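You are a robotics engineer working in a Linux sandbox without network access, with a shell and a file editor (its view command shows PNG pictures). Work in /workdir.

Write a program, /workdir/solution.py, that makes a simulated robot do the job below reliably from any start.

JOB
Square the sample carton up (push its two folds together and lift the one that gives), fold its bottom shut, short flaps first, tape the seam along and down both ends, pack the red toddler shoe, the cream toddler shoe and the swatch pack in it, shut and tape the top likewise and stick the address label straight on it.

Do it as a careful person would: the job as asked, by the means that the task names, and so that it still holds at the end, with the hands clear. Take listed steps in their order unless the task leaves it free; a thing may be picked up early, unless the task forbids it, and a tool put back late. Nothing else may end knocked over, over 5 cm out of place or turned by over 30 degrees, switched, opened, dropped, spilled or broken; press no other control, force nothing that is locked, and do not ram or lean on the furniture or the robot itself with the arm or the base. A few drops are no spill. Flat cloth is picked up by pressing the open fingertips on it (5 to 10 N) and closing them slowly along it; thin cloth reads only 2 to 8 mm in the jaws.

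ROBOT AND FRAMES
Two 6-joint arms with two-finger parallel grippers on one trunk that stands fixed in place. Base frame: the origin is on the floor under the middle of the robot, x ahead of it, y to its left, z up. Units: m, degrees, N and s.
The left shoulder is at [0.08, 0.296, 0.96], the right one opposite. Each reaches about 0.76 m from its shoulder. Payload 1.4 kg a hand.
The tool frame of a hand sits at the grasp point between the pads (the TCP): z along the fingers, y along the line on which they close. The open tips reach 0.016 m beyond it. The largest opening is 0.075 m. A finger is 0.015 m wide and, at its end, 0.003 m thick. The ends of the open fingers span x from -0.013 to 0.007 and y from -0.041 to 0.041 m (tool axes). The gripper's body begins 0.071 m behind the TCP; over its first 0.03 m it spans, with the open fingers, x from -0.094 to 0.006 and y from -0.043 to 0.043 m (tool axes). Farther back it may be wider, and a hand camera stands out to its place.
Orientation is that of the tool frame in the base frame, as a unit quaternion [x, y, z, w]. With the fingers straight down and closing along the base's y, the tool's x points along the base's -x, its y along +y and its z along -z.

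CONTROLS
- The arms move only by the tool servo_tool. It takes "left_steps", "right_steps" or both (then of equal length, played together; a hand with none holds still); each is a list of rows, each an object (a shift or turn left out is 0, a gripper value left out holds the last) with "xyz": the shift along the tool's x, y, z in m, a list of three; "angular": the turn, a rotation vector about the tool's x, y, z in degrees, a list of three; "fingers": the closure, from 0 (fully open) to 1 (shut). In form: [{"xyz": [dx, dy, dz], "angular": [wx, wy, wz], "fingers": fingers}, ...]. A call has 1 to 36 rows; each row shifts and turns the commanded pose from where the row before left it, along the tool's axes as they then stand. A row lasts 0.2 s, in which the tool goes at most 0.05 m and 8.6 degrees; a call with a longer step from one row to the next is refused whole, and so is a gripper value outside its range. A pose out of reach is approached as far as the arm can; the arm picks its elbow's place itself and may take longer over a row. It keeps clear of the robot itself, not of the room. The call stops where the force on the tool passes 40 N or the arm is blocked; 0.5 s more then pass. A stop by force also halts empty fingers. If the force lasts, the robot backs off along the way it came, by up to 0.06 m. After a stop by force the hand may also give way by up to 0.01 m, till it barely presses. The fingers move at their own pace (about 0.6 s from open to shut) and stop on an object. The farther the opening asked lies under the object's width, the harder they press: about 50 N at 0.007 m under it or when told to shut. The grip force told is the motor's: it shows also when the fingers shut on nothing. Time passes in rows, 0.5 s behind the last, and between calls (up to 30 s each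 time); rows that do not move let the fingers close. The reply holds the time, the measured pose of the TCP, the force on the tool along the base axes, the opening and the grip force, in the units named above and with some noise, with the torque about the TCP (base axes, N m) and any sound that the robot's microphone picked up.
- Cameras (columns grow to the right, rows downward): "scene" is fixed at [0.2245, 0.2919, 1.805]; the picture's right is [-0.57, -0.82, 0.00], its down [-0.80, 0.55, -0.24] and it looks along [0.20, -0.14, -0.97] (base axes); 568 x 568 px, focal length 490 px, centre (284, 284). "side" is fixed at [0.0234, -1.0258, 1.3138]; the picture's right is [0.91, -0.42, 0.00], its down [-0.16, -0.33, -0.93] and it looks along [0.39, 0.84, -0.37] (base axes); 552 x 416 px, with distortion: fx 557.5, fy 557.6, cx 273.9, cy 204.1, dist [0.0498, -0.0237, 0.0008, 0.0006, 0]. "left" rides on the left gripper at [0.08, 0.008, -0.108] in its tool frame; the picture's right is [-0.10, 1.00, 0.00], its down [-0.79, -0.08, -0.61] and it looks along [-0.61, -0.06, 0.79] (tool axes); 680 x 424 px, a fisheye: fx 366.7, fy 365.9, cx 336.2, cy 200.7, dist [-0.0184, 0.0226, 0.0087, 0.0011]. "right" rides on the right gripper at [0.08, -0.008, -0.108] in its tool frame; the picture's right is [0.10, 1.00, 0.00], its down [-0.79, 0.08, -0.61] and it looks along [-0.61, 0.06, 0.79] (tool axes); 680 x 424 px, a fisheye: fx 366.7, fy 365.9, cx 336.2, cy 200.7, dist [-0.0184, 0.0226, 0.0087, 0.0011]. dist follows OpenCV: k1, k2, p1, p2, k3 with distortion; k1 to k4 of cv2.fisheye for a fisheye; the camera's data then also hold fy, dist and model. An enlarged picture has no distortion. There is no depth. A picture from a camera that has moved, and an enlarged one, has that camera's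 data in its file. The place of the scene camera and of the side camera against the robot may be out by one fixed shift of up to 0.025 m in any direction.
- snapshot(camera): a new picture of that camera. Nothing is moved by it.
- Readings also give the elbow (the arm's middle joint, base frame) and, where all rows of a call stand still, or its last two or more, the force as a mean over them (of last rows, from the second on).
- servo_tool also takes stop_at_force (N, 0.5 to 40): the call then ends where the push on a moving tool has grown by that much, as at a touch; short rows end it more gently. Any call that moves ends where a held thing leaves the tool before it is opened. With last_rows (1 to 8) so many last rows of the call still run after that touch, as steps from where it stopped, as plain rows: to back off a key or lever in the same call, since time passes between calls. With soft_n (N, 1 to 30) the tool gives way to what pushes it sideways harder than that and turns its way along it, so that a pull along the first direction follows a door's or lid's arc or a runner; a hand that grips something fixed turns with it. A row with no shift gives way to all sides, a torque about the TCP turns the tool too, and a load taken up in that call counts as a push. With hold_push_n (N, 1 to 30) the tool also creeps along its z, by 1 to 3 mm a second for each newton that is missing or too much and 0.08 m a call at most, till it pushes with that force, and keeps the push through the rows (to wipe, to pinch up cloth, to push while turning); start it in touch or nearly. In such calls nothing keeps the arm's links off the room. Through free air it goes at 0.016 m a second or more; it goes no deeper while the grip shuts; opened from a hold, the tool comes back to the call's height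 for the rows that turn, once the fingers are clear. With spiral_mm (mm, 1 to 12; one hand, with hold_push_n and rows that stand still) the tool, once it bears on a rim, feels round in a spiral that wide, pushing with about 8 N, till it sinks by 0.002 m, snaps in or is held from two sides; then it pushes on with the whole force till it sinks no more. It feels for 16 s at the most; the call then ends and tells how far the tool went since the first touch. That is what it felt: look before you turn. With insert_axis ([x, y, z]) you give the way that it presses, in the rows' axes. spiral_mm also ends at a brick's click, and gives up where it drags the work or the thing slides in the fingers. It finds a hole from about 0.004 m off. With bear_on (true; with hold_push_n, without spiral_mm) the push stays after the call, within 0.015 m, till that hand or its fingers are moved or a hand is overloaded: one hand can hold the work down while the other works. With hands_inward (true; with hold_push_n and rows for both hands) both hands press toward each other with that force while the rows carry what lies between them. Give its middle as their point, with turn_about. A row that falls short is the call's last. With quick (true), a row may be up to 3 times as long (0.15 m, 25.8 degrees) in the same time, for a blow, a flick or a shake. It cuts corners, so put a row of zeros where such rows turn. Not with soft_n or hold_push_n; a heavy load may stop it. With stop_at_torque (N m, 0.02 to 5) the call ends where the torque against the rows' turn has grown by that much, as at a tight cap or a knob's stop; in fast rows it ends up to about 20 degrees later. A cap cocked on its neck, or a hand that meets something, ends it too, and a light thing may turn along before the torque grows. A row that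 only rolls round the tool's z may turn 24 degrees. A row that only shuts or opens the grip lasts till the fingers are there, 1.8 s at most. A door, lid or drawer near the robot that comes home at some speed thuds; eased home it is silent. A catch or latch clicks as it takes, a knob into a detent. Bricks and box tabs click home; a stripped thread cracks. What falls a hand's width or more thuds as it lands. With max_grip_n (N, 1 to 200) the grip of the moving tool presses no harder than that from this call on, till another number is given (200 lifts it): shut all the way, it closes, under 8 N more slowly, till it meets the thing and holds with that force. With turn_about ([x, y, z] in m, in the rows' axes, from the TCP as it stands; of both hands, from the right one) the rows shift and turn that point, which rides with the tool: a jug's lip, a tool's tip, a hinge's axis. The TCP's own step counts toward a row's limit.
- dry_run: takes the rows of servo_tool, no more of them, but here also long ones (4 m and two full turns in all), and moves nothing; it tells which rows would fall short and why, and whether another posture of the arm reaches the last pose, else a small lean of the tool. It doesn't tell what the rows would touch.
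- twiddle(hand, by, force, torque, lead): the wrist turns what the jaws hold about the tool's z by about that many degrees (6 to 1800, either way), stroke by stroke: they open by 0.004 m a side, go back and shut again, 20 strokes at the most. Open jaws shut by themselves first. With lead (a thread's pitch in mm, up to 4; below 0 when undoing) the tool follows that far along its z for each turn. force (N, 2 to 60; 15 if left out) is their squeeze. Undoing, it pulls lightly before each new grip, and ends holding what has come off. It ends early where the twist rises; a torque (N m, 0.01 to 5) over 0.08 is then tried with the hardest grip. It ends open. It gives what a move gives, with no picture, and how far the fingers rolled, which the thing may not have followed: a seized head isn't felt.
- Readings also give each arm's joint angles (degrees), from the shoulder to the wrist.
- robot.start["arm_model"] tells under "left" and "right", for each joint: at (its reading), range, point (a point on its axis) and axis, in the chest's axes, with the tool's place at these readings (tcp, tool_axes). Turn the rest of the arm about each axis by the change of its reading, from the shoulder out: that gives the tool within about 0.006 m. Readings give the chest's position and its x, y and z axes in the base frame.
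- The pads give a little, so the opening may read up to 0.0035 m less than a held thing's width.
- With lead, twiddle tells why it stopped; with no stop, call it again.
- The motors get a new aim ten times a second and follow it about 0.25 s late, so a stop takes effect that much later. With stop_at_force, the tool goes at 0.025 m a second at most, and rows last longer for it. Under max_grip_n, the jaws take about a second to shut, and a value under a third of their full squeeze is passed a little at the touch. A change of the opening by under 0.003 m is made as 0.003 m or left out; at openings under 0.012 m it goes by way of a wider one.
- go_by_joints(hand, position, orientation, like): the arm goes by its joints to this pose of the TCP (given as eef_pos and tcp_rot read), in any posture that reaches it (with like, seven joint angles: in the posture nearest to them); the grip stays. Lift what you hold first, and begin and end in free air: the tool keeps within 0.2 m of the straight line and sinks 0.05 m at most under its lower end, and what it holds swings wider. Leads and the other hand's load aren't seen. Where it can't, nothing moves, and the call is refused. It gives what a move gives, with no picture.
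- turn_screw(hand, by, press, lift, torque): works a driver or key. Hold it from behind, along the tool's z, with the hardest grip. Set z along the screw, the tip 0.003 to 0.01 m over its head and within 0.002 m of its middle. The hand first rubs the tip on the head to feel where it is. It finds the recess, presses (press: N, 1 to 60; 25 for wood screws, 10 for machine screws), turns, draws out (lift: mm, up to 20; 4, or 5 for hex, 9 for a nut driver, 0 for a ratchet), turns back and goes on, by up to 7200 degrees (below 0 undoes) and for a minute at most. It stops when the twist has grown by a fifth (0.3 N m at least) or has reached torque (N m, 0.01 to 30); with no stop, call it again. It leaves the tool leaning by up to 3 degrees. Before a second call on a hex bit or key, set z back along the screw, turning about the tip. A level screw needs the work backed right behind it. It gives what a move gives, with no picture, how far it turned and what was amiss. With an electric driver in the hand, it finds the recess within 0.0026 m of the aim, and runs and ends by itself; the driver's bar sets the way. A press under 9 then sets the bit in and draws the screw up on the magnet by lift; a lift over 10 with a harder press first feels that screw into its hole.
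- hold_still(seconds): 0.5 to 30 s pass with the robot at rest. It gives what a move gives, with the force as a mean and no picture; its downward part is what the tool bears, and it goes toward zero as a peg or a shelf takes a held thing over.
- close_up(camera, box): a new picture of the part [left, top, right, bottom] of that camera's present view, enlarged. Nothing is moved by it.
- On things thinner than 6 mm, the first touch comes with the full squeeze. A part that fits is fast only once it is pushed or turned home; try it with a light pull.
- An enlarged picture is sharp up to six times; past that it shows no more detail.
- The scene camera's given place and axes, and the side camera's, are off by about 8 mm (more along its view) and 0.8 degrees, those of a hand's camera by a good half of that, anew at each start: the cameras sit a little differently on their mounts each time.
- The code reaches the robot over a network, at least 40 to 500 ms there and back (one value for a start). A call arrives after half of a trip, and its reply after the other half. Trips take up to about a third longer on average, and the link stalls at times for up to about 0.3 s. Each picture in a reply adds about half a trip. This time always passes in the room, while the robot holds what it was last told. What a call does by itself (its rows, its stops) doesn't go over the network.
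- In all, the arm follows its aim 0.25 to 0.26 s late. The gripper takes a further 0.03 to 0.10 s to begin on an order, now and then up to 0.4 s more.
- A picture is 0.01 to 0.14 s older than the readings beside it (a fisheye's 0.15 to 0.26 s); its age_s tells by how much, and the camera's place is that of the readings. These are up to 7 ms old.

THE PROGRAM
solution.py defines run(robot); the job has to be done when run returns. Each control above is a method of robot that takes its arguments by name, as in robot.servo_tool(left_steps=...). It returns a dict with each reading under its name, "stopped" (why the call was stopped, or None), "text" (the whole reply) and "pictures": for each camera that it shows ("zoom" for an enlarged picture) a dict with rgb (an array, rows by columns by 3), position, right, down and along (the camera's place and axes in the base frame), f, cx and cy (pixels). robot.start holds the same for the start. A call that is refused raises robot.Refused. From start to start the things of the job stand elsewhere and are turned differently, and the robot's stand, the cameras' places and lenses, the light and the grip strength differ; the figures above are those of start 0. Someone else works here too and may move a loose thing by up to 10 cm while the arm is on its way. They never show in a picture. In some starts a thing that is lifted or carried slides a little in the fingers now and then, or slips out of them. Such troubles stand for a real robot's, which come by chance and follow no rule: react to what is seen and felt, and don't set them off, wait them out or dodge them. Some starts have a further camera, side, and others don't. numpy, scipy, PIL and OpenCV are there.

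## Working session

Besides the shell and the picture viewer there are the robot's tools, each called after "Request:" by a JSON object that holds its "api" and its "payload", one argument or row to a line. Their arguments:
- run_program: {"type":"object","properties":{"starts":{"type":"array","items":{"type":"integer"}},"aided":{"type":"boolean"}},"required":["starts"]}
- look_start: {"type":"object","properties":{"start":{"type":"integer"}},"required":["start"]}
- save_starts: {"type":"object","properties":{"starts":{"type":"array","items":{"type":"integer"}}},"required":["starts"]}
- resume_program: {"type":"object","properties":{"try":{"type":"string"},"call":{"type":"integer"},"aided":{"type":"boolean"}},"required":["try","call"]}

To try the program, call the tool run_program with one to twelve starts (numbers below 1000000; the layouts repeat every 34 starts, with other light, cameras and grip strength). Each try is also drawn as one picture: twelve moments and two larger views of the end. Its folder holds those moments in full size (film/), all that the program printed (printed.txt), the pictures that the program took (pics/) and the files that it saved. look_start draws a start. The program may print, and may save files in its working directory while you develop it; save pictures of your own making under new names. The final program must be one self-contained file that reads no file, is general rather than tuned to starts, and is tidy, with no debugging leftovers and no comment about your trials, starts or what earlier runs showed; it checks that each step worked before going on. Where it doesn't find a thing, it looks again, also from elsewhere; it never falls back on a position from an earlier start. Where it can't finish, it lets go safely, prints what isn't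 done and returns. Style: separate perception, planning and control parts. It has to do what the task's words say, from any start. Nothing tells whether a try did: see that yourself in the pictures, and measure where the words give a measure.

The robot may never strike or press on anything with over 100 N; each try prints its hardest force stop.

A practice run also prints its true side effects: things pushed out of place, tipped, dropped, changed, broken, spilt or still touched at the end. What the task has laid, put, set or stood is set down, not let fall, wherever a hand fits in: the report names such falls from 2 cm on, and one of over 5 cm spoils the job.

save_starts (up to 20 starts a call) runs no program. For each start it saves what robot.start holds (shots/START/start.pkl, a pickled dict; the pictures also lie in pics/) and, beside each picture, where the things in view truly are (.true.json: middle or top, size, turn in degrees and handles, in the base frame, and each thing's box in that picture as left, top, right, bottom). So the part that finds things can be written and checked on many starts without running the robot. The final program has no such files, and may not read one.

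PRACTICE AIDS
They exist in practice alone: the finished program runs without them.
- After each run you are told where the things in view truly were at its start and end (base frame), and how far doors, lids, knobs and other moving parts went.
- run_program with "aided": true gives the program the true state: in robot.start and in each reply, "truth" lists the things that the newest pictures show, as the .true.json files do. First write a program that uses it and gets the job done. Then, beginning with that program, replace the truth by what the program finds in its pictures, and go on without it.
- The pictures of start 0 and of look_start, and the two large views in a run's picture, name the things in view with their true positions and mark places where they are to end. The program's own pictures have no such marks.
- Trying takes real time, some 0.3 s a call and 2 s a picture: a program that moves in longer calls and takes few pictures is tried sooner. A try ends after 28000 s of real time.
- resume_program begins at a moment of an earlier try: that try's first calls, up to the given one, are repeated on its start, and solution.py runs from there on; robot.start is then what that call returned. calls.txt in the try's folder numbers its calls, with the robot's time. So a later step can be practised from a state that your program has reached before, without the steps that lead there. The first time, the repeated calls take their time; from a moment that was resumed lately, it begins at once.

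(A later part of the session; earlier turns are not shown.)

```bash
cd /workdir && sed -n 1,400p src/c_planning.py
```

```text
# ======================================================================================================
# PLANNING
# ======================================================================================================

# --- Room for the arms ---

FINGER_BALLS = np.array([(x, side * y, z, radius) for x, y, z, radius in (
    (-0.003, 0, 0.008, 0.005), (0, 0.002, -0.02, 0.006), (-0.035, 0.003, -0.02, 0.006),
    (-0.002, 0.008, -0.055, 0.01), (-0.065, 0.008, -0.055, 0.01)) for side in (1, -1)])
HAND_BALLS = np.array([(x, y, -0.087, 0.016) for x in (-0.08, -0.044, -0.008) for y in (-0.029, 0.029)]
                      + [(-0.044, 0, -0.13, 0.033), (-0.044, 0, -0.17, 0.04), (0.04, 0, -0.122, 0.012), (0.092, 0, -0.124, 0.024)])
LINK_RADII = (0.038, 0.048, 0.042, 0.04, 0.044, 0.075, 0.05, 0.05, 0.045, 0.042, 0.042)
NO_BALLS = np.zeros((0, 4))
TRUNK = Box(np.array([0, 0, 0.66]), EYE, (0.165, 0.435, 0.205))
MAST = Box(np.array([-0.06, 0, 1.3]), EYE, (0.056, 0.056, 0.5))
ROUND_TRUNK = replace(TRUNK, half=(0.185, 0.45, 0.225))
SHOULDERS = np.array([(0.08, 0.3 * side, z, 0.064) for side in (1, -1) for z in (0.88, 0.92, 0.96)])
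UNSEEN_THINGS = Box(np.array([0.55, 0, TABLE]), EYE, (0.35, 0.7, 0.08))
WORK_DEPTH = 0.42
JOINT_MARGIN, CLEARANCE = 7, 0.014
FINGERS_DOWN = np.array([[0, -1, 0], [-1, 0, 0], [0, 0, -1.0]])


def arm_balls(hand, joints, opening, load=NO_BALLS):
    """Balls (x, y, z, radius) round an arm, from its fingertips to its shoulder, and round what it holds."""
    tcp, axes, elbow, forearm_end = forward(hand, joints)
    local = np.vstack([FINGER_BALLS, HAND_BALLS, load])
    spread = np.r_[np.resize((0.5, -0.5), len(FINGER_BALLS)), np.zeros(len(local) - len(FINGER_BALLS))][:, None] * LEFTWARD
    tool = tcp[..., None, :] + (local[:, :3] + np.asarray(opening)[..., None, None] * spread) @ np.swapaxes(axes, -1, -2)
    wrist, swing = tcp - axes @ WRIST_TO_TCP, turn(UP, -SIDE[hand] * np.asarray(joints)[..., 0])[..., 1]
    links = [wrist + np.cross(wrist - forearm_end, swing) * 0.73]
    links += [elbow + (forearm_end - elbow) * share + np.cross(forearm_end - elbow, swing) * bulge
              for share, bulge in ((1, 0), (0.8, 0.03), (0.6, 0.06), (0.4, 0.07), (0.19, 0.11), (0, 0))]
    links += [elbow + (arm_base(hand) - elbow) * share for share in (0.25, 0.5, 0.75, 1)]
    centres = np.concatenate([tool, np.stack(links, -2)], -2)
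    return np.concatenate([centres, np.broadcast_to(np.r_[local[:, 3], LINK_RADII], centres.shape[:-1])[..., None]], -1)


def balls_at(hand, aims):
    joints, _ = inverse(hand, np.array([aim.tcp for aim in aims]), np.array([aim.axes for aim in aims]))
    return arm_balls(hand, joints, [aim.opening for aim in aims])


def gap_to_boxes(balls, boxes):
    return np.min([(box.distance(balls[..., :3]) - balls[..., 3]).min(-1) for box in boxes] + [np.ones(balls.shape[:-2])], axis=0)


def gap_between(first, second):
    apart = np.linalg.norm(first[..., :, None, :3] - second[..., None, :, :3], axis=-1)
    return (apart - first[..., :, None, 3] - second[..., None, :, 3]).min((-1, -2), initial=1)


def gap_to_robot_and_table(balls):
    outer = balls[..., len(FINGER_BALLS):-9, :]
    return np.min([(outer[..., 2] - outer[..., 3]).min(-1) - TABLE, gap_to_boxes(balls[..., :-9, :], [TRUNK]), gap_to_boxes(balls, [MAST]),
                   gap_between(balls[..., :-8, :], SHOULDERS), gap_between(balls[..., :-9, :], balls[..., -4:, :]) - 0.015], axis=0)


@dataclass
class Bench:
    """What stands on the table, and the table's front edge as (slope, offset)."""
    edge: tuple
    things: dict

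    def boxes(self, *but):
        slope, offset = self.edge
        back = Placed(np.array([offset, 0, TABLE]), -heading_of((1, slope))).block((WORK_DEPTH, 1), (-0.3, 0.1), 0, 0.15)
        return [back] + [box for name, thing in self.things.items() if name not in but for box in thing.boxes()]

    def room_for(self, carton):
        """How far the carton keeps from the other things, and its footing from the table's edge."""
        flat = isinstance(carton, FlatCarton)
        length, width = (carton.HALF, HEIGHT / 2) if flat else (LENGTH / 2, HEIGHT / 2 if carton.lying else WIDTH / 2)
        footing = carton.block((-length, length), (-width, width), 0, 0).corners()
        width += FLAP * (flat or carton.lying)
        outline = edge_points([carton.block((-length, length), (-width, width), 0.02, 0.02)])
        beyond = footing[:, 0] - np.polyval(self.edge, footing[:, 1])
        return [beyond.min(), min(box.distance(outline).min() for box in self.boxes()) + (0.006 if flat else -0.01)]


@dataclass
class Stroke:
    """The phases of a piece of work, each with the hands' paths.

    All of a hand but its first `bare` balls keeps off the boxes of the `work`, with a margin that is smaller by `snug`.
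    """
    phases: dict
    work: list = ()
    bare: int = len(FINGER_BALLS)
    snug: float = 0.0
    load: np.ndarray = field(default_factory=NO_BALLS.copy)
    gaps: list = ()
    result: object = None
    place: object = None
    strain: float = 0.0
    cost: float = 0.0

    @property
    def sound(self):
        return self.strain < 0.8

    def tracks(self):
        """Each hand's aims through all phases, in step."""
        tracks = {hand: [] for paths in self.phases.values() for hand in paths}
        for paths in self.phases.values():
            count = max(len(path) for path in paths.values())
            for hand, track in tracks.items():
                path = paths.get(hand) or track[-1:] or next(later[hand][:1] for later in self.phases.values() if hand in later)
                track += path + path[-1:] * (count - len(path))
        return tracks

    def strains(self, boxes):
        """For each aim and each limit: 0 while the margin is kept, 1 at the limit."""
        slacks, gaps, arms = [], [self.gaps], []
        for hand, track in self.tracks().items():
            joints, slack = inverse(hand, np.array([aim.tcp for aim in track]), np.array([aim.axes for aim in track]))
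            balls = arm_balls(hand, joints, [aim.opening for aim in track], self.load if hand == 'left' else NO_BALLS)
            own = np.concatenate([balls[:, :len(FINGER_BALLS) + len(HAND_BALLS)], balls[:, -len(LINK_RADII):]], axis=1)
            slacks.append(slack)
            gaps += [gap_to_boxes(own, boxes), gap_to_boxes(own[:, self.bare:], self.work) + self.snug, gap_to_robot_and_table(own)]
            arms.append(balls)
        if len(arms) == 2:
            gaps.append(gap_between(*arms) - 0.004)
        return np.concatenate([1 - np.concatenate(slacks) / JOINT_MARGIN, 1 - np.concatenate(gaps) / CLEARANCE]).clip(0)


def tune(build, place, bench, movable=False, but=(), **ranges):
    """The stroke build(place, **values) that best keeps its margins.

    Each range is (low, liked, high) or (low, liked, high, weight). With `movable`, the place is sought too.
    """
    if movable:
        ranges.update(dx=(-0.15, 0, 0.15), dy=(-0.15, 0, 0.15), turned=(-50, 0, 50))
    low, liked, high, weight = np.array([(*span, 1)[:4] for span in ranges.values()], float).T
    boxes = bench.boxes(*but)

    def stroke_for(x):
        values = dict(zip(ranges, low + x * (high - low)))
        spot = place.moved(values.pop('dx'), values.pop('dy'), values.pop('turned')) if movable else place
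        stroke = build(spot, **values)
        return replace(stroke, place=spot, gaps=[*stroke.gaps, *(bench.room_for(spot) if movable else ())])

    start = np.clip((liked - low) / (high - low), 0.005, 0.995)
    best = least_squares(lambda x: np.r_[stroke_for(x).strains(boxes), weight * (x - start)], start,
                         bounds=(0, 1), max_nfev=22, ftol=0.01, xtol=0.002)
    stroke = stroke_for(best.x)
    return replace(stroke, strain=stroke.strains(boxes).max(), cost=best.cost)


def cheapest(strokes):
    return min(strokes, key=lambda stroke: stroke.cost)


def best_place(plan, carton, bench):
    """Where the carton should stand for a plan and can be brought to, with the stroke that goes with it."""
    def rated(heading):
        stroke = plan(carton.moved(0, 0, wrap(heading - carton.heading)), bench, movable=True)
        way = np.r_[(stroke.place.centre - carton.centre)[:2], stroke.place.heading - carton.heading]
        rooms = np.array([bench.room_for(carton.moved(*way * share))[1] for share in np.linspace(0, 1, 7)])
        squeeze = max(min(rooms[0], CLEARANCE) - rooms.min(), 0) / CLEARANCE
        return replace(stroke, cost=stroke.cost + np.sum((way / (0.3, 0.3, 70)) ** 2) + 3 * squeeze ** 2)

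    return cheapest(map(rated, (np.clip(carton.heading, -100, -80), -115, -62)))


def find_route(hand, start, goal, opening, load, boxes, other):
    """A way in joint angles that keeps off the boxes and the other arm's balls, and by how much it fails to."""
    shares = np.linspace(0, 1, 31)
    blend = np.array([np.interp(shares, (0, 1 / 3, 2 / 3, 1), row) for row in np.eye(4)]).T
    reach = np.array([1, 1, 0.8, 0.6, 0.5, 0.4])

    def gaps(joints):
        balls = arm_balls(hand, joints, opening, load)
        return np.min([gap_to_boxes(balls[..., :-4, :], boxes), gap_between(balls, other), gap_to_robot_and_table(balls),
                       balls[..., 0, 2] - TABLE, np.linalg.norm((balls[..., -10, :3] - arm_base(hand))[..., :2], axis=-1) - 0.08], axis=0)

    ends = gaps(np.array([start, goal])) - 0.002

    def rate(knots):
        ways = blend @ knots
        away = [np.linalg.norm((ways - end) * reach, axis=-1) for end in (start, goal)]
        found, tcps = gaps(ways), forward(hand, ways)[0]
        lack = (np.minimum(np.minimum(ends[0] + away[0] / 1500, ends[1] + away[1] / 1500), 0.025) - found).clip(0)
        length = np.linalg.norm(np.diff(knots, axis=1) * reach, axis=(1, 2)) + 200 * np.linalg.norm(np.diff(tcps, axis=1), axis=-1).sum(-1)
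        return (lack * (1000 + 3e5 * lack)).sum(-1) + length, lack.max(-1), (min(0.004, *ends) - found.min(-1)).clip(0)

    random = np.random.default_rng(0)
    straight = np.linspace(start, goal, 4)
    tcps, axes, _, _ = forward(hand, straight)
    tries = np.repeat(straight[None], 7, axis=0)
    tries[1:, 1:3] = [inverse(hand, np.linspace(tcps[0], tcps[3], 4) + UP * lift, axes)[0][1:3] for lift in np.linspace(0, 0.2, 6)]
    for spread in (12, 25, 40, 12, 40, 25, 12, 6, 25, 12, 6, 3, 0):
        tries[1:, 1:3] = tries[1:, 1:3].clip(JOINT_LOW + (30, 50, 5, 5, 5, 5), JOINT_HIGH - (60, 5, 5, 5, 5, 5))
        costs, lacks, fails = rate(tries)
        best = costs.argmin()
        if lacks[best] < 0.004 and len(tries) == 7 or not spread:
            return blend @ tries[best], fails[best]
        tries = straight + (tries[best] - straight) * np.r_[1, random.uniform(0.6, 1.1, 29)][:, None, None]
        tries[1:, 1:3] += spread * (random.normal(size=(29, 1, 6)) + random.normal(size=(29, 2, 6)) / 2) * random.uniform(size=(29, 1, 6))


def aim_of(hand, joints, like):
    tcp, axes, _, _ = forward(hand, joints)
    return replace(like, point=tcp + axes @ like.at, axes=axes)


def aside(hand, swing):
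    """The hand drawn back beside its shoulder, swung outward by so much."""
    return aim_of(hand, np.array([-swing, -8, 100, 76, 90, -40]), Aim(ZERO, EYE))


def hand_axes(place, hand, pitch=0.0, lean=0.0, roll=0.0):
    """Fingers down at the work: pitched away from the robot, the hand leant to its own side, its camera rolled outward."""
    side = SIDE[hand]
    return place.axes @ turn(AHEAD, pitch) @ turn(LEFTWARD, -side * lean) @ yaw(-side * roll) @ FINGERS_DOWN


def both(aim, *keys, hands=tuple(SIDE)):
    return {hand: [aim(hand, *key) for key in keys] for hand in hands}


def of_hand(hand, left, right):
    return left if hand == 'left' else right


# --- Looking with the hands ---

def line_of_sight(distance):
    return np.array([0.08, 0, -0.108]) + distance * np.array([-0.42, 0, 0.91])


def plan_peek(spot, bench, work):
    """The nearer hand's camera looks down on a spot of the table."""
    hand = 'left' if spot[1] > 0 else 'right'

    def build(place, distance, **angles):
        aim = Aim(place.centre, hand_axes(place, hand, **angles), FULL_OPENING, at=line_of_sight(distance))
        return Stroke({'come': {hand: [aim]}}, [UNSEEN_THINGS, *work], 0)

    return tune(build, Placed(at_height(spot, TABLE), -90), bench, distance=(0.28, 0.42, 0.48), pitch=(-20, 0, 40), lean=(-30, 0, 30))


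def plan_sight(flat, bench, pitch, lean, roll):
    """Both hands' cameras look at the flat carton."""
    def build(place, distance, apart, nearer, **angles):
        def aim(hand):
            axes = hand_axes(place, hand, *(angles[f'{hand}_{name}'] for name in ('pitch', 'lean', 'roll')))
            return Aim(place.spot(-SIDE[hand] * apart, -nearer, TABLE), axes, FULL_OPENING, at=line_of_sight(distance))

        return Stroke({'come': both(aim, ())},
                      [place.block((-0.5, 0.5), (-0.3, 0.3), 0, 0.08), place.block((-0.012, 0.012), (-1, 1), 0, 1), ROUND_TRUNK], 0)

    angles = {f'{hand}_{name}': (angle - 25, angle, angle + 25, 2) for hand in SIDE
              for name, angle in (('pitch', pitch), ('lean', lean), ('roll', roll))}
    return tune(build, Placed(flat.centre, -90), bench, distance=(0.24, 0.32, 0.36), apart=(0, 0.04, 0.12), nearer=(-0.06, 0, 0.1), **angles)


# --- The flat carton ---

def plan_drag(flat, bench, goal):
    """Two fingertips press on the flat carton and slide it toward the goal."""
    def build(flat, share, line, apart, nearer, pitch, lean):
        def state(part):
            return flat.moved(*(goal.centre - flat.centre)[:2] * part * share, (goal.heading - flat.heading) * part * share)

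        def aim(hand, part, height, force):
            grip = Placed(state(part).centre, line + state(part).heading - state(0.5).heading)
            axes = hand_axes(Placed(ZERO, -90), hand, pitch, lean)
            return Aim(grip.spot(-SIDE[hand] * apart, -nearer, TABLE + height), axes, push=-UP * force)

        phases = {'come': both(aim, (0, 0.1, 0), (0, 0.025, 0)),
                  'press': both(aim, (0, 0.011, 0), (0, 0.011, 3)),
                  'pull': both(aim, *[(min(part / 6, 1), 0.011, 3) for part in range(1, 10)]),
                  'go': both(aim, (1, 0.1, 0))}
        return Stroke(phases, result=state(1))

    return tune(build, flat, bench, share=(0.3, 1, 1, 3), line=(-130, -90, -50), apart=(0.07, 0.11, 0.115),
                nearer=(-0.02, 0, 0.02), pitch=(-10, 10, 35), lean=(0, 15, 35))


def plan_square(flat, bench, movable=False):
    """The left tip stops the fold that stays down; the right one lifts the other and takes the tube past square."""
    face = np.array([0, 0.008, -0.016])

    def build(flat, pitch, lean, across, slide):
        along = flat.along

        def aim(hand, x, z, lean, push=ZERO, at=TIPS):
            axes = turn(flat.across, -SIDE[hand] * lean) @ hand_axes(flat, hand, pitch)
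            return Aim(flat.spot(x - flat.HALF, across, TABLE + z), axes, push=push, at=at)

        def pair(*rows):
            return {'left': [left for left, _ in rows], 'right': [right for _, right in rows]}

        def beside(z, push=ZERO):
            return aim('left', -0.011, z, 0, push), aim('right', 0.425, z, 0, push)

        def squeeze(force, z, up):
            return aim('left', 0.005, 0, lean, along * force - UP * 2), aim('right', 0.418, z, 0, UP * up - along * force)

        def rise(angle, force, inward=0, outward=lean, at=TIPS):
            c, s = cos_sin(angle)
            push = (along + UP * WIDTH * s / (LENGTH + WIDTH * c)) * force
            shift, climb = (slide * min(angle - 55, 35) / 35, 0.015) if at is face and angle >= 55 else (0, 0)
            x, z = (0.242, 0.007) if at is face else (0.246, -0.004)
            return (aim('left', 0.005 + shift + climb * c / s, climb, outward, push),
                    aim('right', x + shift + WIDTH * c, z + WIDTH * s, -inward, -push, at))

        def over(angle, inward, press, pull=1.1):
            c, s = cos_sin(angle + 2)
            push = (UP * c - along * s) * pull - (along * c + UP * s) * press
            return aim('right', 0.242 + slide + WIDTH * c, 0.007 + WIDTH * s, -inward, push, face)

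        back = over(110, 15, 0, 0)
        away = aim('left', slide - 0.17, 0.16, 20)
        phases = {
            'come': pair(beside(0.13), beside(0.07), beside(0.045), beside(0.015)),
            'touch': pair(beside(0, -UP * 2)),
            'close': pair(squeeze(6, 0, -2)),
            'lift': pair(squeeze(10, 0, 0), squeeze(10, 0.02, 2)),
            'press': pair(*[squeeze(force, 0.02, 1) for force in (16, 20, 24, 28)]),
            'raise': pair(rise(14, 22), rise(20, 17), rise(30, 12)),
            'open': pair(rise(42, 7), rise(55, 3), rise(70, 2), rise(80, 1.5), *[rise(angle, 0) for angle in (60, 40, 25, 15)]),
            'regrip': {'left': [aim('left', -0.001, 0, lean)],
                       'right': [rise(15, 0)[1].shifted(along * 0.015), rise(20, 0, at=face)[1].shifted(along * 0.016)]},
            'erect': pair(*[rise(*row, at=face) for row in ((22, 3), (35, 2.5), (48, 2), (55, 1.5, 5), (65, 1.5, 12),
                                                            (78, 1.5, 22, 28), (90, 1.5, 32, 35), (97, 1.5, 35, 38))]),
            'bear': {'right': [over(95, 35, 3)]},
            'yield': {'left': [aim('left', slide - 0.025, 0.04, 38), away]},
            'overbend': {'right': [over(110, 35, 2), over(125, 30, 1.5), over(140, 20, 1), over(150, 15, 0.5)]},
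            'ease': {'right': [over(140, 15, 0), over(125, 15, 0), over(110, 15, 0)]},
            'go': {'right': [back.shifted(UP * 0.07 + along * 0.03)]}}
        landing = np.array([(*path[2].point, 0.012) for path in phases['come'].values()])[:, None]
        return Stroke(phases, bench.things['gun'].boxes(), bare=0, snug=0.014, gaps=gap_to_boxes(landing, bench.boxes()),
                      result=Carton(flat.spot(LENGTH / 2 + slide - flat.HALF, 0, TABLE), flat.heading, lying=True))

    return tune(build, flat, bench, movable, ['gun'], pitch=(0, 10, 32, 2), lean=(21, 24, 27, 2), across=(-0.025, 0, 0.025),
                slide=(0.09, 0.12, 0.13))


# --- Moving the squared carton ---

def plan_stand(carton, bench, goal):
    """The tube is too limp to be squeezed, so one hand stands it up by its upper long flap; it comes down close to the goal."""
    def build(carton, hand, first, last, lean, along, room, pull, goal_x, goal_y, goal_turn):
        after = Carton(goal.centre, goal.heading, shear=-7.0).moved(goal_x, goal_y, goal_turn)
        height, length = 2 * (carton.middle[2] - TABLE) - BOARD / 2, HEIGHT + 2 * FLAP

        def footing(angle):
            """The far lower edge, on which the tube rolls."""
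            start, end = carton.spot(0, length / 2, TABLE), after.spot(0.01, -WIDTH / 2 - BOARD, TABLE)
            share = np.interp(angle, (9, 40, 90 - last), (0, pull, 1))
            return Placed(start + (end - start) * share, carton.heading + (after.heading - carton.heading) * share)

        def aim(angle, up=0.0, opening=0.0, back=0.0):
            c, s = cos_sin(angle)
            edge, reach = footing(angle), length - 0.015
            axes = hand_axes(edge, hand, np.clip(90 - angle, last, first), lean, 90)
            return Aim(edge.spot(-SIDE[hand] * along, height * s - reach * c, TABLE + height * c + reach * s + up) - axes[:, 2] * back, axes, opening, at=ZERO)

        phases = {'come': [aim(0, up, 0.06, 0.02 + (0.015 + room) / cos_sin(lean)[0]) for up in (0.04, 0)],
                  'grasp': [aim(0, 0, 0.06)],
                  'hook': [aim(4, 0.004, 0.035), aim(9, 0, 0.02)],
                  'swing': [aim(angle, 0.012 * (angle > 95 - first)) for angle in np.linspace(18, 90 - last, 8)] + [aim(90 - last, -0.003)],
                  'set': [aim(90 - last, 0, 0.03), aim(90, 0, 0.03)],
                  'go': [aim(90, 0.02, 0.04, 0.035)]}
        far_corners = np.array([(*footing(angle).spot(end * LENGTH / 2, height * cos_sin(angle)[1], TABLE + 0.14), 0)
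                                for end in (-1, 1) for angle in (9, 25, 40)])
        body = gap_to_boxes(balls_at(hand, phases['grasp'])[:, len(FINGER_BALLS):], carton.boxes())
        return Stroke({name: {hand: path} for name, path in phases.items()}, result=after,
                      gaps=[*bench.room_for(after), gap_to_boxes(far_corners, bench.boxes()) + 0.03, *body - 0.008, room - 0.02])

    return cheapest(tune(partial(build, hand=hand), carton, bench, first=(62, 78, 85, 2), last=(0, 0, 22, 2), lean=(-10, 25, 46, 0.5),
                         along=(0, 0.01, 0.05), room=(0.015, 0.04, 0.04), pull=(0.2, 0.45, 0.9, 0.5), goal_x=(-0.08, 0, 0.08, 2),
                         goal_y=(-0.08, 0, 0.08, 2), goal_turn=(-30, 0, 30, 2)) for hand in SIDE)


def plan_tip(carton, bench, goal, movable=False):
    """Both hands squeeze the end walls and turn the carton's near side up; it comes down close to the goal."""
    def build(carton, first, short, left_lean, right_lean, goal_x, goal_y, goal_turn):
        after = replace(carton.tipped(), centre=goal.centre, heading=goal.heading).moved(goal_x, goal_y, goal_turn)
        start, end = carton.balance_point, after.balance_point
        low, high = start[2] - TABLE, end[2] - TABLE

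        def aim(hand, angle, lift, gap, force, ease=0):
            c, s = cos_sin(angle)
            share = min(1, angle / (90 - short))
            frame = Placed(ZERO, carton.heading + (after.heading - carton.heading) * share)
            rest = cos_sin(max(angle, 90 - short))
            pin = start + (end + after.across * (low * rest[1] - high * rest[0] - low) - start) * share
            inward = frame.along * SIDE[hand]
            axes = hand_axes(frame, hand, first - (90 - short) * share + ease, of_hand(hand, left_lean, right_lean))
            return Aim(at_height(pin, TABLE + low * c + high * s + lift) - inward * (LENGTH / 2 + 0.005 + gap), axes, push=inward * force)

        phases = {'come': both(aim, (0, 0.08, 0.045, 0, -15), (0, 0, 0.02, 0)),
                  'squeeze': both(aim, (0, 0, 0, 0), (0, 0, 0, 11)),
                  'work': both(aim, *[(angle, 0.025, 0, 11) for angle in np.linspace(0, 90 - short, 7)],
                               *[(90 - short * part, -0.004, 0, 11) for part in (1, 0.5, 0)]),
                  'ease': both(aim, (90, 0, 0, 0), (90, 0, 0.025, 0)),
```

```bash
cd /workdir && sed -n 401,770p src/c_planning.py
```

```text
                  'go': both(aim, (90, 0.04, 0.05, 0, 15))}
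        return Stroke(phases, gaps=bench.room_for(after), result=after)

    return tune(build, carton, bench, movable, first=(45, 67, 85), short=(0, 2, 22, 1.5), left_lean=(15, 42, 52), right_lean=(15, 42, 52),
                goal_x=(-0.08, 0, 0.08, 2), goal_y=(-0.08, 0, 0.08, 2), goal_turn=(-30, 0, 30, 2))


def plan_shift(carton, bench, goal):
    """Both hands squeeze two opposite walls and take the carton toward the goal, as far round as they can."""
    def build(carton, quarters, most, share, **angles):
        half = (WIDTH if quarters % 2 else LENGTH) / 2 + 0.006
        height = carton.middle[2] if carton.lying else carton.rim - 0.028
        lift = 0.012 if carton.lower == OPEN else 0.003

        def state(part):
            return carton.moved(*(goal.centre - carton.centre)[:2] * part, most * part * share)

        def aim(hand, part, up, gap, force):
            frame = Placed(state(part).centre, state(part).heading + 90 * quarters)
            lean = angles[hand + '_lean'] * (1 - part) + angles[hand + '_last_lean'] * part
            return Aim(frame.spot(-SIDE[hand] * (half + gap), 0, height + up), hand_axes(frame, hand, angles[hand + '_pitch'], lean),
                       push=frame.along * SIDE[hand] * force)

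        phases = {'come': both(aim, (0, 0.04, 0.035, 0), (0, 0, 0.02, 0)),
                  'squeeze': both(aim, (0, 0, 0, 0), (0, 0, 0, 7)),
                  'work': both(aim, *[(part, lift, 0, 7) for part in np.linspace(0, 1, 9)], (1, -0.002, 0, 7)),
                  'ease': both(aim, (1, 0, 0, 0), (1, 0, 0.02, 0)),
                  'go': both(aim, (1, 0.04, 0.035, 0))}
        return Stroke(phases, result=state(1))

    least = 12 if carton.upper == SHUT else 24
    angles = {f'{hand}_{name}': span for hand in SIDE for name, span in (
        ('pitch', (-35, 10, 55, 0.5)), ('lean', (least, 30, 55, 0.5)), ('last_lean', (least, 30, 55, 0.5)))}
    whole, strokes = goal.heading - carton.heading, []
    for quarters in range(0, 4, 2 if carton.lying else 1):
        line = wrap(carton.heading + 90 * quarters + 75) - 75
        if abs(line + 75) < (90 if carton.lying else 62):
            most = np.clip(line + whole, min(line, -135), max(line, -20)) - line
            stroke = tune(partial(build, quarters=quarters, most=most), carton, bench, share=(0, 1, 1, 3), **angles)
            strokes.append(replace(stroke, cost=stroke.cost + abs(goal.heading - stroke.result.heading) / 15))
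    return cheapest(strokes)


# --- Flaps ---

OUTER_CORNER = np.array([0.005, 0, 0.016])
LONG_FLAP_FORCES = ((0, 0), (3, 3), (8, 5.5), (15, 8), (30, 8.5), (45, 8), (60, 7), (75, 6.5), (90, 7))


def on_flap(carton, outward, angle, radius, gap):
    """A point over an upper flap, given the way that its wall faces, and the direction that folds the flap."""
    short = abs(outward @ carton.along) > 0.5
    c, s = cos_sin(angle)
    crease = at_height(carton.centre + outward * (LENGTH if short else WIDTH) / 2, carton.rim - BOARD * short)
    folding = -UP * s - outward * c
    return crease + (UP * c - outward * s) * radius - folding * gap, folding


def plan_bend(carton, bench):
    """The outer fingers' pads, which do not skid, bend the short flaps in between the long ones; that squares and stiffens the tube."""
    def build(carton, left_pitch, right_pitch, across):
        def aim(hand, angle, force, gap=BOARD, up=0.0):
            point, folding = on_flap(carton, -SIDE[hand] * carton.along, angle, 0.058, gap)
            axes = hand_axes(carton, hand, of_hand(hand, left_pitch, right_pitch), 6 + angle / 4)
            return Aim(point + carton.across * (across + SIDE[hand] * 0.0012 * carton.shear) + UP * up, axes, 0.04, folding * force,
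                       np.array([-0.003, SIDE[hand] * 0.02, 0.016]))

        phases = {'come': both(aim, (0, 0, 0.022, 0.06), (0, 0, 0.018)),
                  'work': both(aim, *[(angle, min(angle / 8, 4)) for angle in range(0, 91, 15)]),
                  'ease': both(aim, (75, 1), (55, 0)),
                  'go': both(aim, (50, 0, BOARD, 0.065))}
        return Stroke(phases, replace(carton, upper=(170, 0, 0)).boxes(), 0, 0.004, result=replace(carton, upper=(48, 0, 0), shear=0.0))

    return tune(build, carton, bench, left_pitch=(0, 8, 30), right_pitch=(0, 8, 30), across=(-0.035, -0.015, 0.01))


def plan_short_flaps(carton, bench, bend, backing=None, movable=False):
    """Each hand folds the short flap at its end by `bend` degrees, unless it is `backing` its wall against the other hand.
    Two fingertips at each end keep the tube square meanwhile."""
    def build(carton, left_pitch, right_pitch, lean, across, radius):
        def aim(hand, angle, force, gap=0.004, out=0):
            if hand == backing:
                angle, force, out = 0, 0.7 * force * max(cos_sin(angle)[0], 0), -0.015 - radius
            point, folding = on_flap(carton, -SIDE[hand] * carton.along, angle, radius + out, gap)
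            leaning = np.interp(angle, (0, 90, 135, 160), (42, lean, 15, 8))
            axes = hand_axes(carton, hand, of_hand(hand, left_pitch, right_pitch), leaning, 90)
            return Aim(point + carton.across * across, axes, 0.055, folding * force, OUTER_CORNER)

        rest = 0.6 * bend
        phases = {'come': both(aim, (0, 0, 0.055, 0.005), (0, 0, 0.025)),
                  'work': both(aim, *[(angle, min(angle / 15, 3 + angle / 100)) for angle in np.linspace(0, bend, 9)]),
                  'ease': both(aim, (0.85 * bend, 3), (0.7 * bend, 1), (0.55 * bend, 0)),
                  'go': both(aim, (0.55 * bend, 0, 0.04, -0.015), (25, 0, 0.05, 0.025))}
        return Stroke(phases, replace(carton, upper=(170, 0, 0)).boxes(), result=replace(carton, upper=(rest, 0, 0)))

    return tune(build, carton, bench, movable, left_pitch=(0, 2, 30), right_pitch=(0, 2, 30), lean=(22, 26, 36),
                across=(-0.02, 0, 0.025), radius=(0.054, 0.06, 0.063))


def long_flap_aim(carton, hand, pitch, lean, along, angle, force, gap=0.006, radius=0.065):
    """The left hand works the near long flap and the right hand the far one."""
    point, folding = on_flap(carton, -SIDE[hand] * carton.across, angle, radius, gap)
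    axes = hand_axes(carton, hand, pitch - angle / 12, lean, 90)
    return Aim(point - SIDE[hand] * carton.along * along, axes, push=folding * force)


def plan_long_flaps(carton, bench, movable=False):
    """Both long flaps are folded at once, from where they rest, over short flaps that stay down."""
    def build(carton, left_pitch, right_pitch, left_lean, right_lean, along):
        def aim(hand, angle, force, *key):
            rest = carton.upper[of_hand(hand, 1, 2)]
            force = np.clip(0.17 * (angle - rest), 0, force) if rest else force
            return long_flap_aim(carton, hand, *of_hand(hand, (left_pitch, left_lean), (right_pitch, right_lean)), along, angle, force, *key)

        phases = {'come': both(aim, (0, 0, 0.03, 0.1), (0, 0, 0.025, 0.062)),
                  'work': both(aim, *LONG_FLAP_FORCES),
                  'ease': both(aim, (75, 2), (50, 0), (30, 0)),
                  'go': both(aim, (20, 0, 0.01, 0.085))}
        return Stroke(phases, result=replace(carton, upper=(90, 50, 50)))

    return tune(build, carton, bench, movable, left_pitch=(10, 30, 40), right_pitch=(0, 12, 28, 2), left_lean=(30, 42, 50),
                right_lean=(25, 42, 50), along=(0, 0, 0.012, 2))


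def astride_aim(carton, hand, lean, along, angle, press=0.0, hold=0.0, gap=0.0, back=0.0):
    """The lower fingertip stays on one spot of the short flap and the upper pad on the far flap's edge, for neither slides."""
    depth = 0.0565
    tip = carton.spot(0, WIDTH / 2 - 0.0355, carton.rim - 0.003)
    edge, folding = on_flap(carton, carton.across, angle, FLAP, 0)
    span = math.sqrt(np.sum((edge - tip) ** 2) - depth ** 2)
    pitch = heading_of(((edge - tip)[2], (tip - edge) @ carton.across)) + heading_of((depth, span))
    axes, down = hand_axes(carton, hand, pitch, lean, 90), turn(carton.along, pitch) @ -UP
    opening = min(span - 0.002 + gap, FULL_OPENING)
    upper = LEFTWARD * np.sign(axes[2, 1]) * opening / 2
    push = -UP * np.interp(angle, (30, 60), (6, 4.5)) - carton.across * np.interp(angle, (0, 10, 18, 32), (0, 1.6, 1.6, 0.3))
    return Aim(edge - folding * gap - SIDE[hand] * carton.along * along - axes[:, 2] * back, axes, opening, push * press,
               OUTER_CORNER + upper - axes.T @ down * depth, -hold, OUTER_CORNER - upper)


def plan_straddle(carton, bench, movable=False):
    """For short flaps that spring up: the lower fingertips hold them down while the closing jaws fold the far flap over them,
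    which draws the carton a little nearer. Then the right hand keeps that flap down, and the left one folds the near flap."""
    def build(carton, last, lean, along, left_pitch, right_pitch, left_lean, right_lean):
        drawn = carton.moved(*-0.014 * carton.across[:2])

        def astride(hand, *key):
            return astride_aim(carton, hand, lean, along, *key)

        def away(hand):
            out = astride(hand, last, 0, 0, 0.008, 0.075)
            return [astride(hand, last, 0, 0, 0.008, 0.004), out, out.shifted(UP * 0.05)]

        def aim(hand, *key):
            return long_flap_aim(drawn, hand, *of_hand(hand, (left_pitch, left_lean, -0.005), (right_pitch, right_lean, 0.035)), *key)

        def bear(angle, force, against=ZERO):
            return replace(aim('right', angle, 0), push=-UP * force - 0.6 * at_height(against, 0))

        near = [aim('left', *key) for key in LONG_FLAP_FORCES]
        phases = {'come': both(astride, (0, 0, 0, 0.025, 0.095), (0, 0, 0, 0.018, 0.055)),
                  'hold': both(astride, (0, 0, 0, 0.008, 0.025), (0, 0, 4, 0.003)),
                  'work': both(astride, *[(angle, min(angle / 10, 1), 4) for angle in np.linspace(0, last, 12)]),
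                  'leave': {'left': [astride('left', last, 1.9, 4)], 'right': away('right')},
                  'take over': {'right': [aim('right', last, 0, 0.04), bear(last, 0), bear(last + 3, 10)]},
                  'yield': {'left': away('left')},
                  'press': {'right': [bear(75, 11), bear(90, 18)]},
                  'come round': {'left': [aim('left', 0, 0, 0.03, 0.1), aim('left', 0, 0, 0.025, 0.062)]},
                  'fold': {'left': near, 'right': [bear(90, 18, aim.push) for aim in near]},
                  'ease': both(aim, (90, 6), (75, 2), (50, 0), (30, 0)),
                  'go': both(aim, (20, 0, 0.01, 0.085))}
        bodies = np.array([balls_at(hand, path[-1:])[0, len(FINGER_BALLS):] for hand, path in phases['work'].items()])
        return Stroke(phases, gaps=gap_to_boxes(bodies, carton.boxes()) + 0.008, result=replace(drawn, upper=(88, 45, 45)))

    return tune(build, carton, bench, movable, last=(54, 58, 59, 2), lean=(36, 44, 54), along=(0.072, 0.08, 0.088),
                left_pitch=(10, 30, 40), right_pitch=(0, 16, 30), left_lean=(30, 42, 50), right_lean=(25, 42, 50))


# --- Taping ---

@dataclass(frozen=True)
class Hold:
    """Where the middle and the axes of a held thing lie in the tool's frame."""
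    middle: np.ndarray
    axes: np.ndarray

    @staticmethod
    def at(point, tilt):
        """The hold of a tool that grips this point of the thing from above, its fingers tilted toward the thing's x."""
        tool = turn(LEFTWARD, -tilt) @ np.diag([-1.0, 1, -1])
        return Hold(-tool.T @ point, tool.T)

    def balls(self, balls):
        balls = np.array(balls, float)
        return np.column_stack([self.middle + balls[:, :3] @ self.axes.T, balls[:, 3]])

    def aim(self, point, axes, of=ZERO, **more):
        """The aim that brings the thing's point `of` there and gives the thing these axes."""
        return Aim(point, axes @ self.axes.T, at=self.middle + self.axes @ of, **more)


GUN_GRIP = np.array([-0.056, Gun.HANDLE[1], -0.002])
GUN_BALLS = [(*Gun.ROLL, 0.06), (*Gun.ROLLER + (0, 0, 0.016), 0.014), (*Gun.ROLLER - (0, 0, 0.016), 0.014),
             (0.105, -0.025, 0, 0.032), (-0.14, Gun.HANDLE[1], 0, 0.02), (-0.1, Gun.HANDLE[1], 0, 0.02)]


def gun_aim(tilt, point, axes, of=ZERO, borne=1.0, **more):
    hold = Hold.at(GUN_GRIP, tilt)
    return hold.aim(point, axes, of, weight=Gun.WEIGHT * borne, weight_at=hold.middle + hold.axes @ Gun.WEIGHT_AT, **more)


def gun_phases(gun, tilt):
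    def aim(up, borne=0.0, opening=0.055):
        return gun_aim(tilt, gun.middle + UP * up, gun.axes, borne=borne, opening=opening)

    return {'reach': {'left': [aim(0.1), aim(0.05)]}, 'grasp': {'left': [aim(0)]}, 'lift': {'left': [aim(0.014, 1, 0), aim(0.07, 1, 0)]}}


def plan_right_gun(gun, bench, work, home):
    """A fallen gun is drawn up by its handle's end, swivelling in the jaws, and laid down on its proper side close to its home."""
    tail, length = np.array([-0.122, Gun.HANDLE[1], -0.002]), 0.275

    def build(gun, flip, first, raised, landing, last, ahead, goal_x, goal_y, goal_turn):
        after, other_flip = home.moved(goal_x, goal_y, goal_turn), flip + 180 * isinstance(gun, OverturnedGun)

        def aim(gun, flip, tilt, ahead, up, borne=0.0, opening=0.0):
            axes = yaw(gun.heading) @ turn(LEFTWARD, -tilt) @ yaw(flip) @ np.diag([-1.0, 1, -1])
            return Aim(gun.middle + gun.axes @ tail + gun.along * ahead + UP * up, axes, opening, at=ZERO, weight=Gun.WEIGHT * borne)

        upright = length - Gun.MID_HEIGHT
        phases = {'reach': [aim(gun, flip, first, 0, up, 0, 0.055) for up in (0.1, 0.05)],
                  'grasp': [aim(gun, flip, first, 0, 0, 0, 0.055)],
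                  'lift': [aim(gun, flip, first, 0, 0.03, 0.5), aim(gun, flip, raised, ahead, upright + 0.02, 1)],
                  'over': [aim(after, other_flip, landing, 0.15, upright + 0.02, 1)],
                  'lay': [aim(after, other_flip, landing + (last - landing) * share, ahead, up, 0.4) for share, ahead, up in (
                      (0, 0.15, upright - 0.005), (0.2, 0.09, upright - 0.012), (0.4, 0.02, upright - 0.035), (1, 0, 0.02), (1, 0, 0))],
                  'go': [aim(after, other_flip, last, 0, up, 0, 0.055) for up in (0, 0.1)]}
        outline = edge_points(after.boxes(), 2)
        room = [box.distance(outline).min() for box in bench.boxes('gun') + work]
        load = [(*phases['over'][0].axes.T @ -UP * depth, radius) for depth, radius in ((0.15, 0.07), (0.24, 0.04))]
        return Stroke({name: {'left': path} for name, path in phases.items()}, work, 0, load=np.array(load), result=after,
                      gaps=[min(room), after.centre[0] - np.polyval(bench.edge, after.centre[1]) - 0.08])

    tilts = {name: (-45, 10, 45) for name in ('first', 'raised', 'landing', 'last')}
    return cheapest(tune(partial(build, flip=flip), gun, bench, but=['gun'], ahead=(0, 0.12, 0.2), goal_x=(-0.1, 0, 0.05),
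                         goal_y=(-0.05, 0, 0.05), goal_turn=(-30, 0, 30), **tilts) for flip in (0, 180))


def tape_phases(carton, tilt, top_angle, leg_angle, lean, along):
    """The right hand holds the flaps down; the roller runs from past the seam's middle to the left end and down the wall."""
    out = -carton.along

    def holder(up, opening, force, against=0):
        return Aim(carton.spot(along, 0, carton.top + up), hand_axes(carton, 'right', 0, lean, 90), opening, out * against - UP * force)

    def roller(run, up, angle, push=ZERO):
        c, s = cos_sin(angle)
        head, side = -UP * c - out * s, UP * s - out * c
        return gun_aim(tilt, carton.spot(-run, 0, carton.top + up), np.column_stack([head, side, np.cross(head, side)]), Gun.ROLLER, push=push)

    radius = Gun.ROLLER_RADIUS
    wall = LENGTH / 2 + BOARD + radius
    return {'come': {'right': [holder(0.09, FULL_OPENING, 0), holder(0.055, FULL_OPENING, 0)]},
            'hold': {'right': [holder(0.03, FULL_OPENING, 0), holder(0.015, 0.064, 7), holder(0.002, 0.056, 15)]},
            'over': {'left': [roller(0.03, 0.07, top_angle + 4), roller(-0.02, 0.035, top_angle)]},
            'press': {'left': [roller(-0.02, radius, top_angle), roller(-0.02, radius, top_angle, -UP * 10)]},
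            'seam': {'left': [roller(0.045, radius, top_angle, -UP * 10)]},
            'end': {'left': [roller(0.112, radius, top_angle, -UP * 10)]},
            'round': {'left': [roller(0.112, radius + 0.002, top_angle), roller(wall + 0.012, radius + 0.002, leg_angle),
                               roller(wall + 0.012, -0.01, leg_angle), roller(wall, -0.01, leg_angle)]},
            'lean': {'left': [roller(wall, -0.01, leg_angle, -out * 8)], 'right': [holder(0.002, 0.056, 17, 5)]},
            'leg': {'left': [roller(wall, -depth, leg_angle, -out * 8) for depth in (0.023, 0.036, 0.049, 0.062)]},
            'ease': {'left': [roller(wall, -0.062, leg_angle)], 'right': [holder(0.002, 0.056, 15)]},
            'cut': {'left': [roller(wall + 0.02, -0.06, leg_angle), roller(0.26, -0.04, leg_angle + 6)]},
            'go': {'left': [roller(0.25, 0.03, leg_angle + 8)]},
            'release': {'right': [holder(0.002, 0.056, 0), holder(0.05, 0.056, 0)]}}


def plan_tape(carton, bench, movable=False):
    """Its result is the fingers' tilt on the gun, and the maker of the taping phases for any tilt."""
    def build(carton, tilt, **values):
        maker = partial(tape_phases, carton, **values)
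        *taping, release = maker(tilt).items()
        phases = dict([*taping, *gun_phases(bench.things['gun'], tilt).items(), release])
        return Stroke(phases, replace(carton, upper=SHUT).boxes(), load=Hold.at(GUN_GRIP, tilt).balls(GUN_BALLS), result=(tilt, maker))

    return tune(build, carton, bench, movable, ['gun'], tilt=(18, 21, 38, 2), top_angle=(42, 62, 76), leg_angle=(45, 62, 76),
                lean=(20, 38, 48), along=(0.07, 0.085, 0.1))


# --- Packing ---

def plan_pack(carton, bench, name, spot, movable=False):
    """Takes a thing by its sides and sets it down lengthwise in the carton, at spot = (along, across).
    If the hand has to be more upright in there than at the grip, one end lands first and the thing swivels in the jaws."""
    def build(carton, flip, tilt, inner_tilt, lean, grip, level, inset):
        thing = bench.things[name].moved(0, 0, flip)
        length, _, height = thing.SIZE
        hold = Hold.at(np.array([grip * cos_sin(flip)[0], 0, max(0.004, 0.021 - height / 2)]), tilt)
        middle = at_height(thing.centre, TABLE + height / 2 + 0.03 * abs(cos_sin(lean)[1]))
        taken = hold.aim(middle, thing.axes @ turn(AHEAD, lean), opening=FULL_OPENING)
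        upward = unit(UP - taken.axes[:, 2])

        def inside(up, opening=0.0):
            along = np.interp(up, (0.008, 0.03, 0.06, 0.125, 0.155), spot[0] - np.array([0, 0.004, inset, inset, 0.035]))
            across = spot[1] * np.interp(up, (0.06, 0.12), (1, 0.3))
            axes = carton.axes @ turn(LEFTWARD, tilt - inner_tilt - np.interp(up, (0.14, 0.2), (0, level)))
            return hold.aim(carton.spot(along, across, TABLE + 2 * BOARD + height / 2 + up), axes, opening=opening)

        clear = 0.205 + length / 2 * abs(cos_sin(tilt - inner_tilt - level)[1])
        phases = {'reach': [taken.shifted(upward * 0.1), taken.shifted(upward * 0.06)],
                  'grasp': [taken.shifted(upward * 0.025), taken],
                  'lift': [taken.shifted(UP * 0.02, opening=0), taken.shifted(upward * 0.1, opening=0)],
                  'over': [inside(clear)],
                  'lower': [inside(up) for up in (0.155, 0.125, 0.095, 0.06, 0.03, 0.008)],
                  'set': [inside(0)],
                  'go': [inside(up, thing.GRIPPED[1] + 0.003) for up in (0.005, 0.03, 0.06, 0.125, 0.155, 0.2)]}
        load = hold.balls([(x, 0, 0, height / 2 + 0.008) for x in np.linspace(-1, 1, 4) * (length / 2 - 0.015)])
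        return Stroke({phase: {'left': path} for phase, path in phases.items()}, carton.boxes(), load=load, result=hold, snug=0.006)

    return cheapest(tune(partial(build, flip=flip), carton, bench, movable, [name], tilt=(0, 14, 42, 2), inner_tilt=(3, 14, 22),
                         lean=(-35, 0, 35, 4), grip=bench.things[name].GRIPS, level=(0, 0, 25), inset=(0.004, 0.022, 0.024))
                    for flip in (0, 180))


# --- The label ---

PINCH = np.array([-0.003, 0, 0.012])


def plan_label(carton, bench, bite, movable=False):
    """The right hand pinches `bite` of the label's free end and lays it along the near flap; the left one pins and presses it."""
    label = bench.things['label']

    def build(carton, flip, skew, dip, last_dip, along, pitch, lean):
        laid = Label(carton.spot(along, -0.04, carton.top + 0.002), carton.heading)
        shown = Label(carton.spot(along, -0.01, carton.top + 0.1), carton.heading, dip + Label.DROOP)

        def pinch(label, dip, back, up, opening=0.0, force=0):
            c, s = cos_sin(dip)
            way = yaw(skew) @ -label.along
            point = label.spot(label.HALF[0] - bite + 0.006 * abs(cos_sin(skew)[1]), 0.026 * cos_sin(skew)[1], label.centre[2] + up) - way * back
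            return Aim(point, tool_axes(way * c - UP * s, y=UP * flip), opening, -UP * force, PINCH)

        def press(along, up, force=0, opening=0.0):
            axes = hand_axes(carton, 'left', 0 if opening else pitch, lean, 90)
            return Aim(laid.spot(along, 0, laid.centre[2] + up), axes, opening, -UP * force, OUTER_CORNER)

        phases = {'reach': {'right': [pinch(label, dip, 0.028, 0.05, 0.03), pinch(label, dip, 0.03, 0, 0.03)]},
                  'grasp': {'right': [pinch(label, dip, 0, 0, 0.03)]},
                  'lift': {'right': [pinch(label, dip, 0, up).shifted(label.along * out)
                                     for up, out in ((0.015, 0.01), (0.04, 0.025), (0.11, 0.02))]},
                  'over': {'right': [pinch(shown, dip, 0, 0)]},
                  'lay': {'right': [pinch(laid, dip, 0, 0.08), pinch(laid, dip, 0, 0.045),
                                    pinch(laid, last_dip, 0, 0.025), pinch(laid, last_dip, 0, 0.008)]},
                  'touch': {'right': [pinch(laid, last_dip, 0, 0.003, force=2)]},
                  'near': {'left': [press(-0.01, 0.06), press(-0.005, 0.025)]},
                  'pin': {'left': [press(-0.005, 0), press(-0.005, 0, 6)]},
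                  'go': {'right': [pinch(laid, last_dip, back, up, 0.011) for back, up in ((0, 0.008), (0.035, 0.008), (0.09, 0.05))]},
                  'dab': {'left': [press(-0.005, 0), press(-0.005, 0.015)]
                          + [press(along, up, force, 0.04) for along in (-0.022, -0.045, 0, 0.022, 0.045)
                             for up, force in ((0.015, 0), (0, 0), (0, 8), (0, 8), (0, 0), (0.015, 0))]}}
        work = replace(carton, upper=SHUT).boxes() + label.boxes()[1:]
        hanging = replace(shown, centre=shown.centre + (shown.along - shown.sheet()[0].axes[:, 0]) * 0.045)
        return Stroke(phases, work, 6, result=(hanging, laid))

    return cheapest(tune(partial(build, flip=flip), carton, bench, movable, ['label'], skew=skews, dip=(8, 15, 42, 2), last_dip=(20, 30, 42),
                         along=(-0.01, 0, 0.045), pitch=(0, 10, 30), lean=(15, 35, 45))
                    for flip, skews in ((1, (-90, 0, 40)), (1, (-100, -70, -30)), (-1, (-40, 60, 100))))
```

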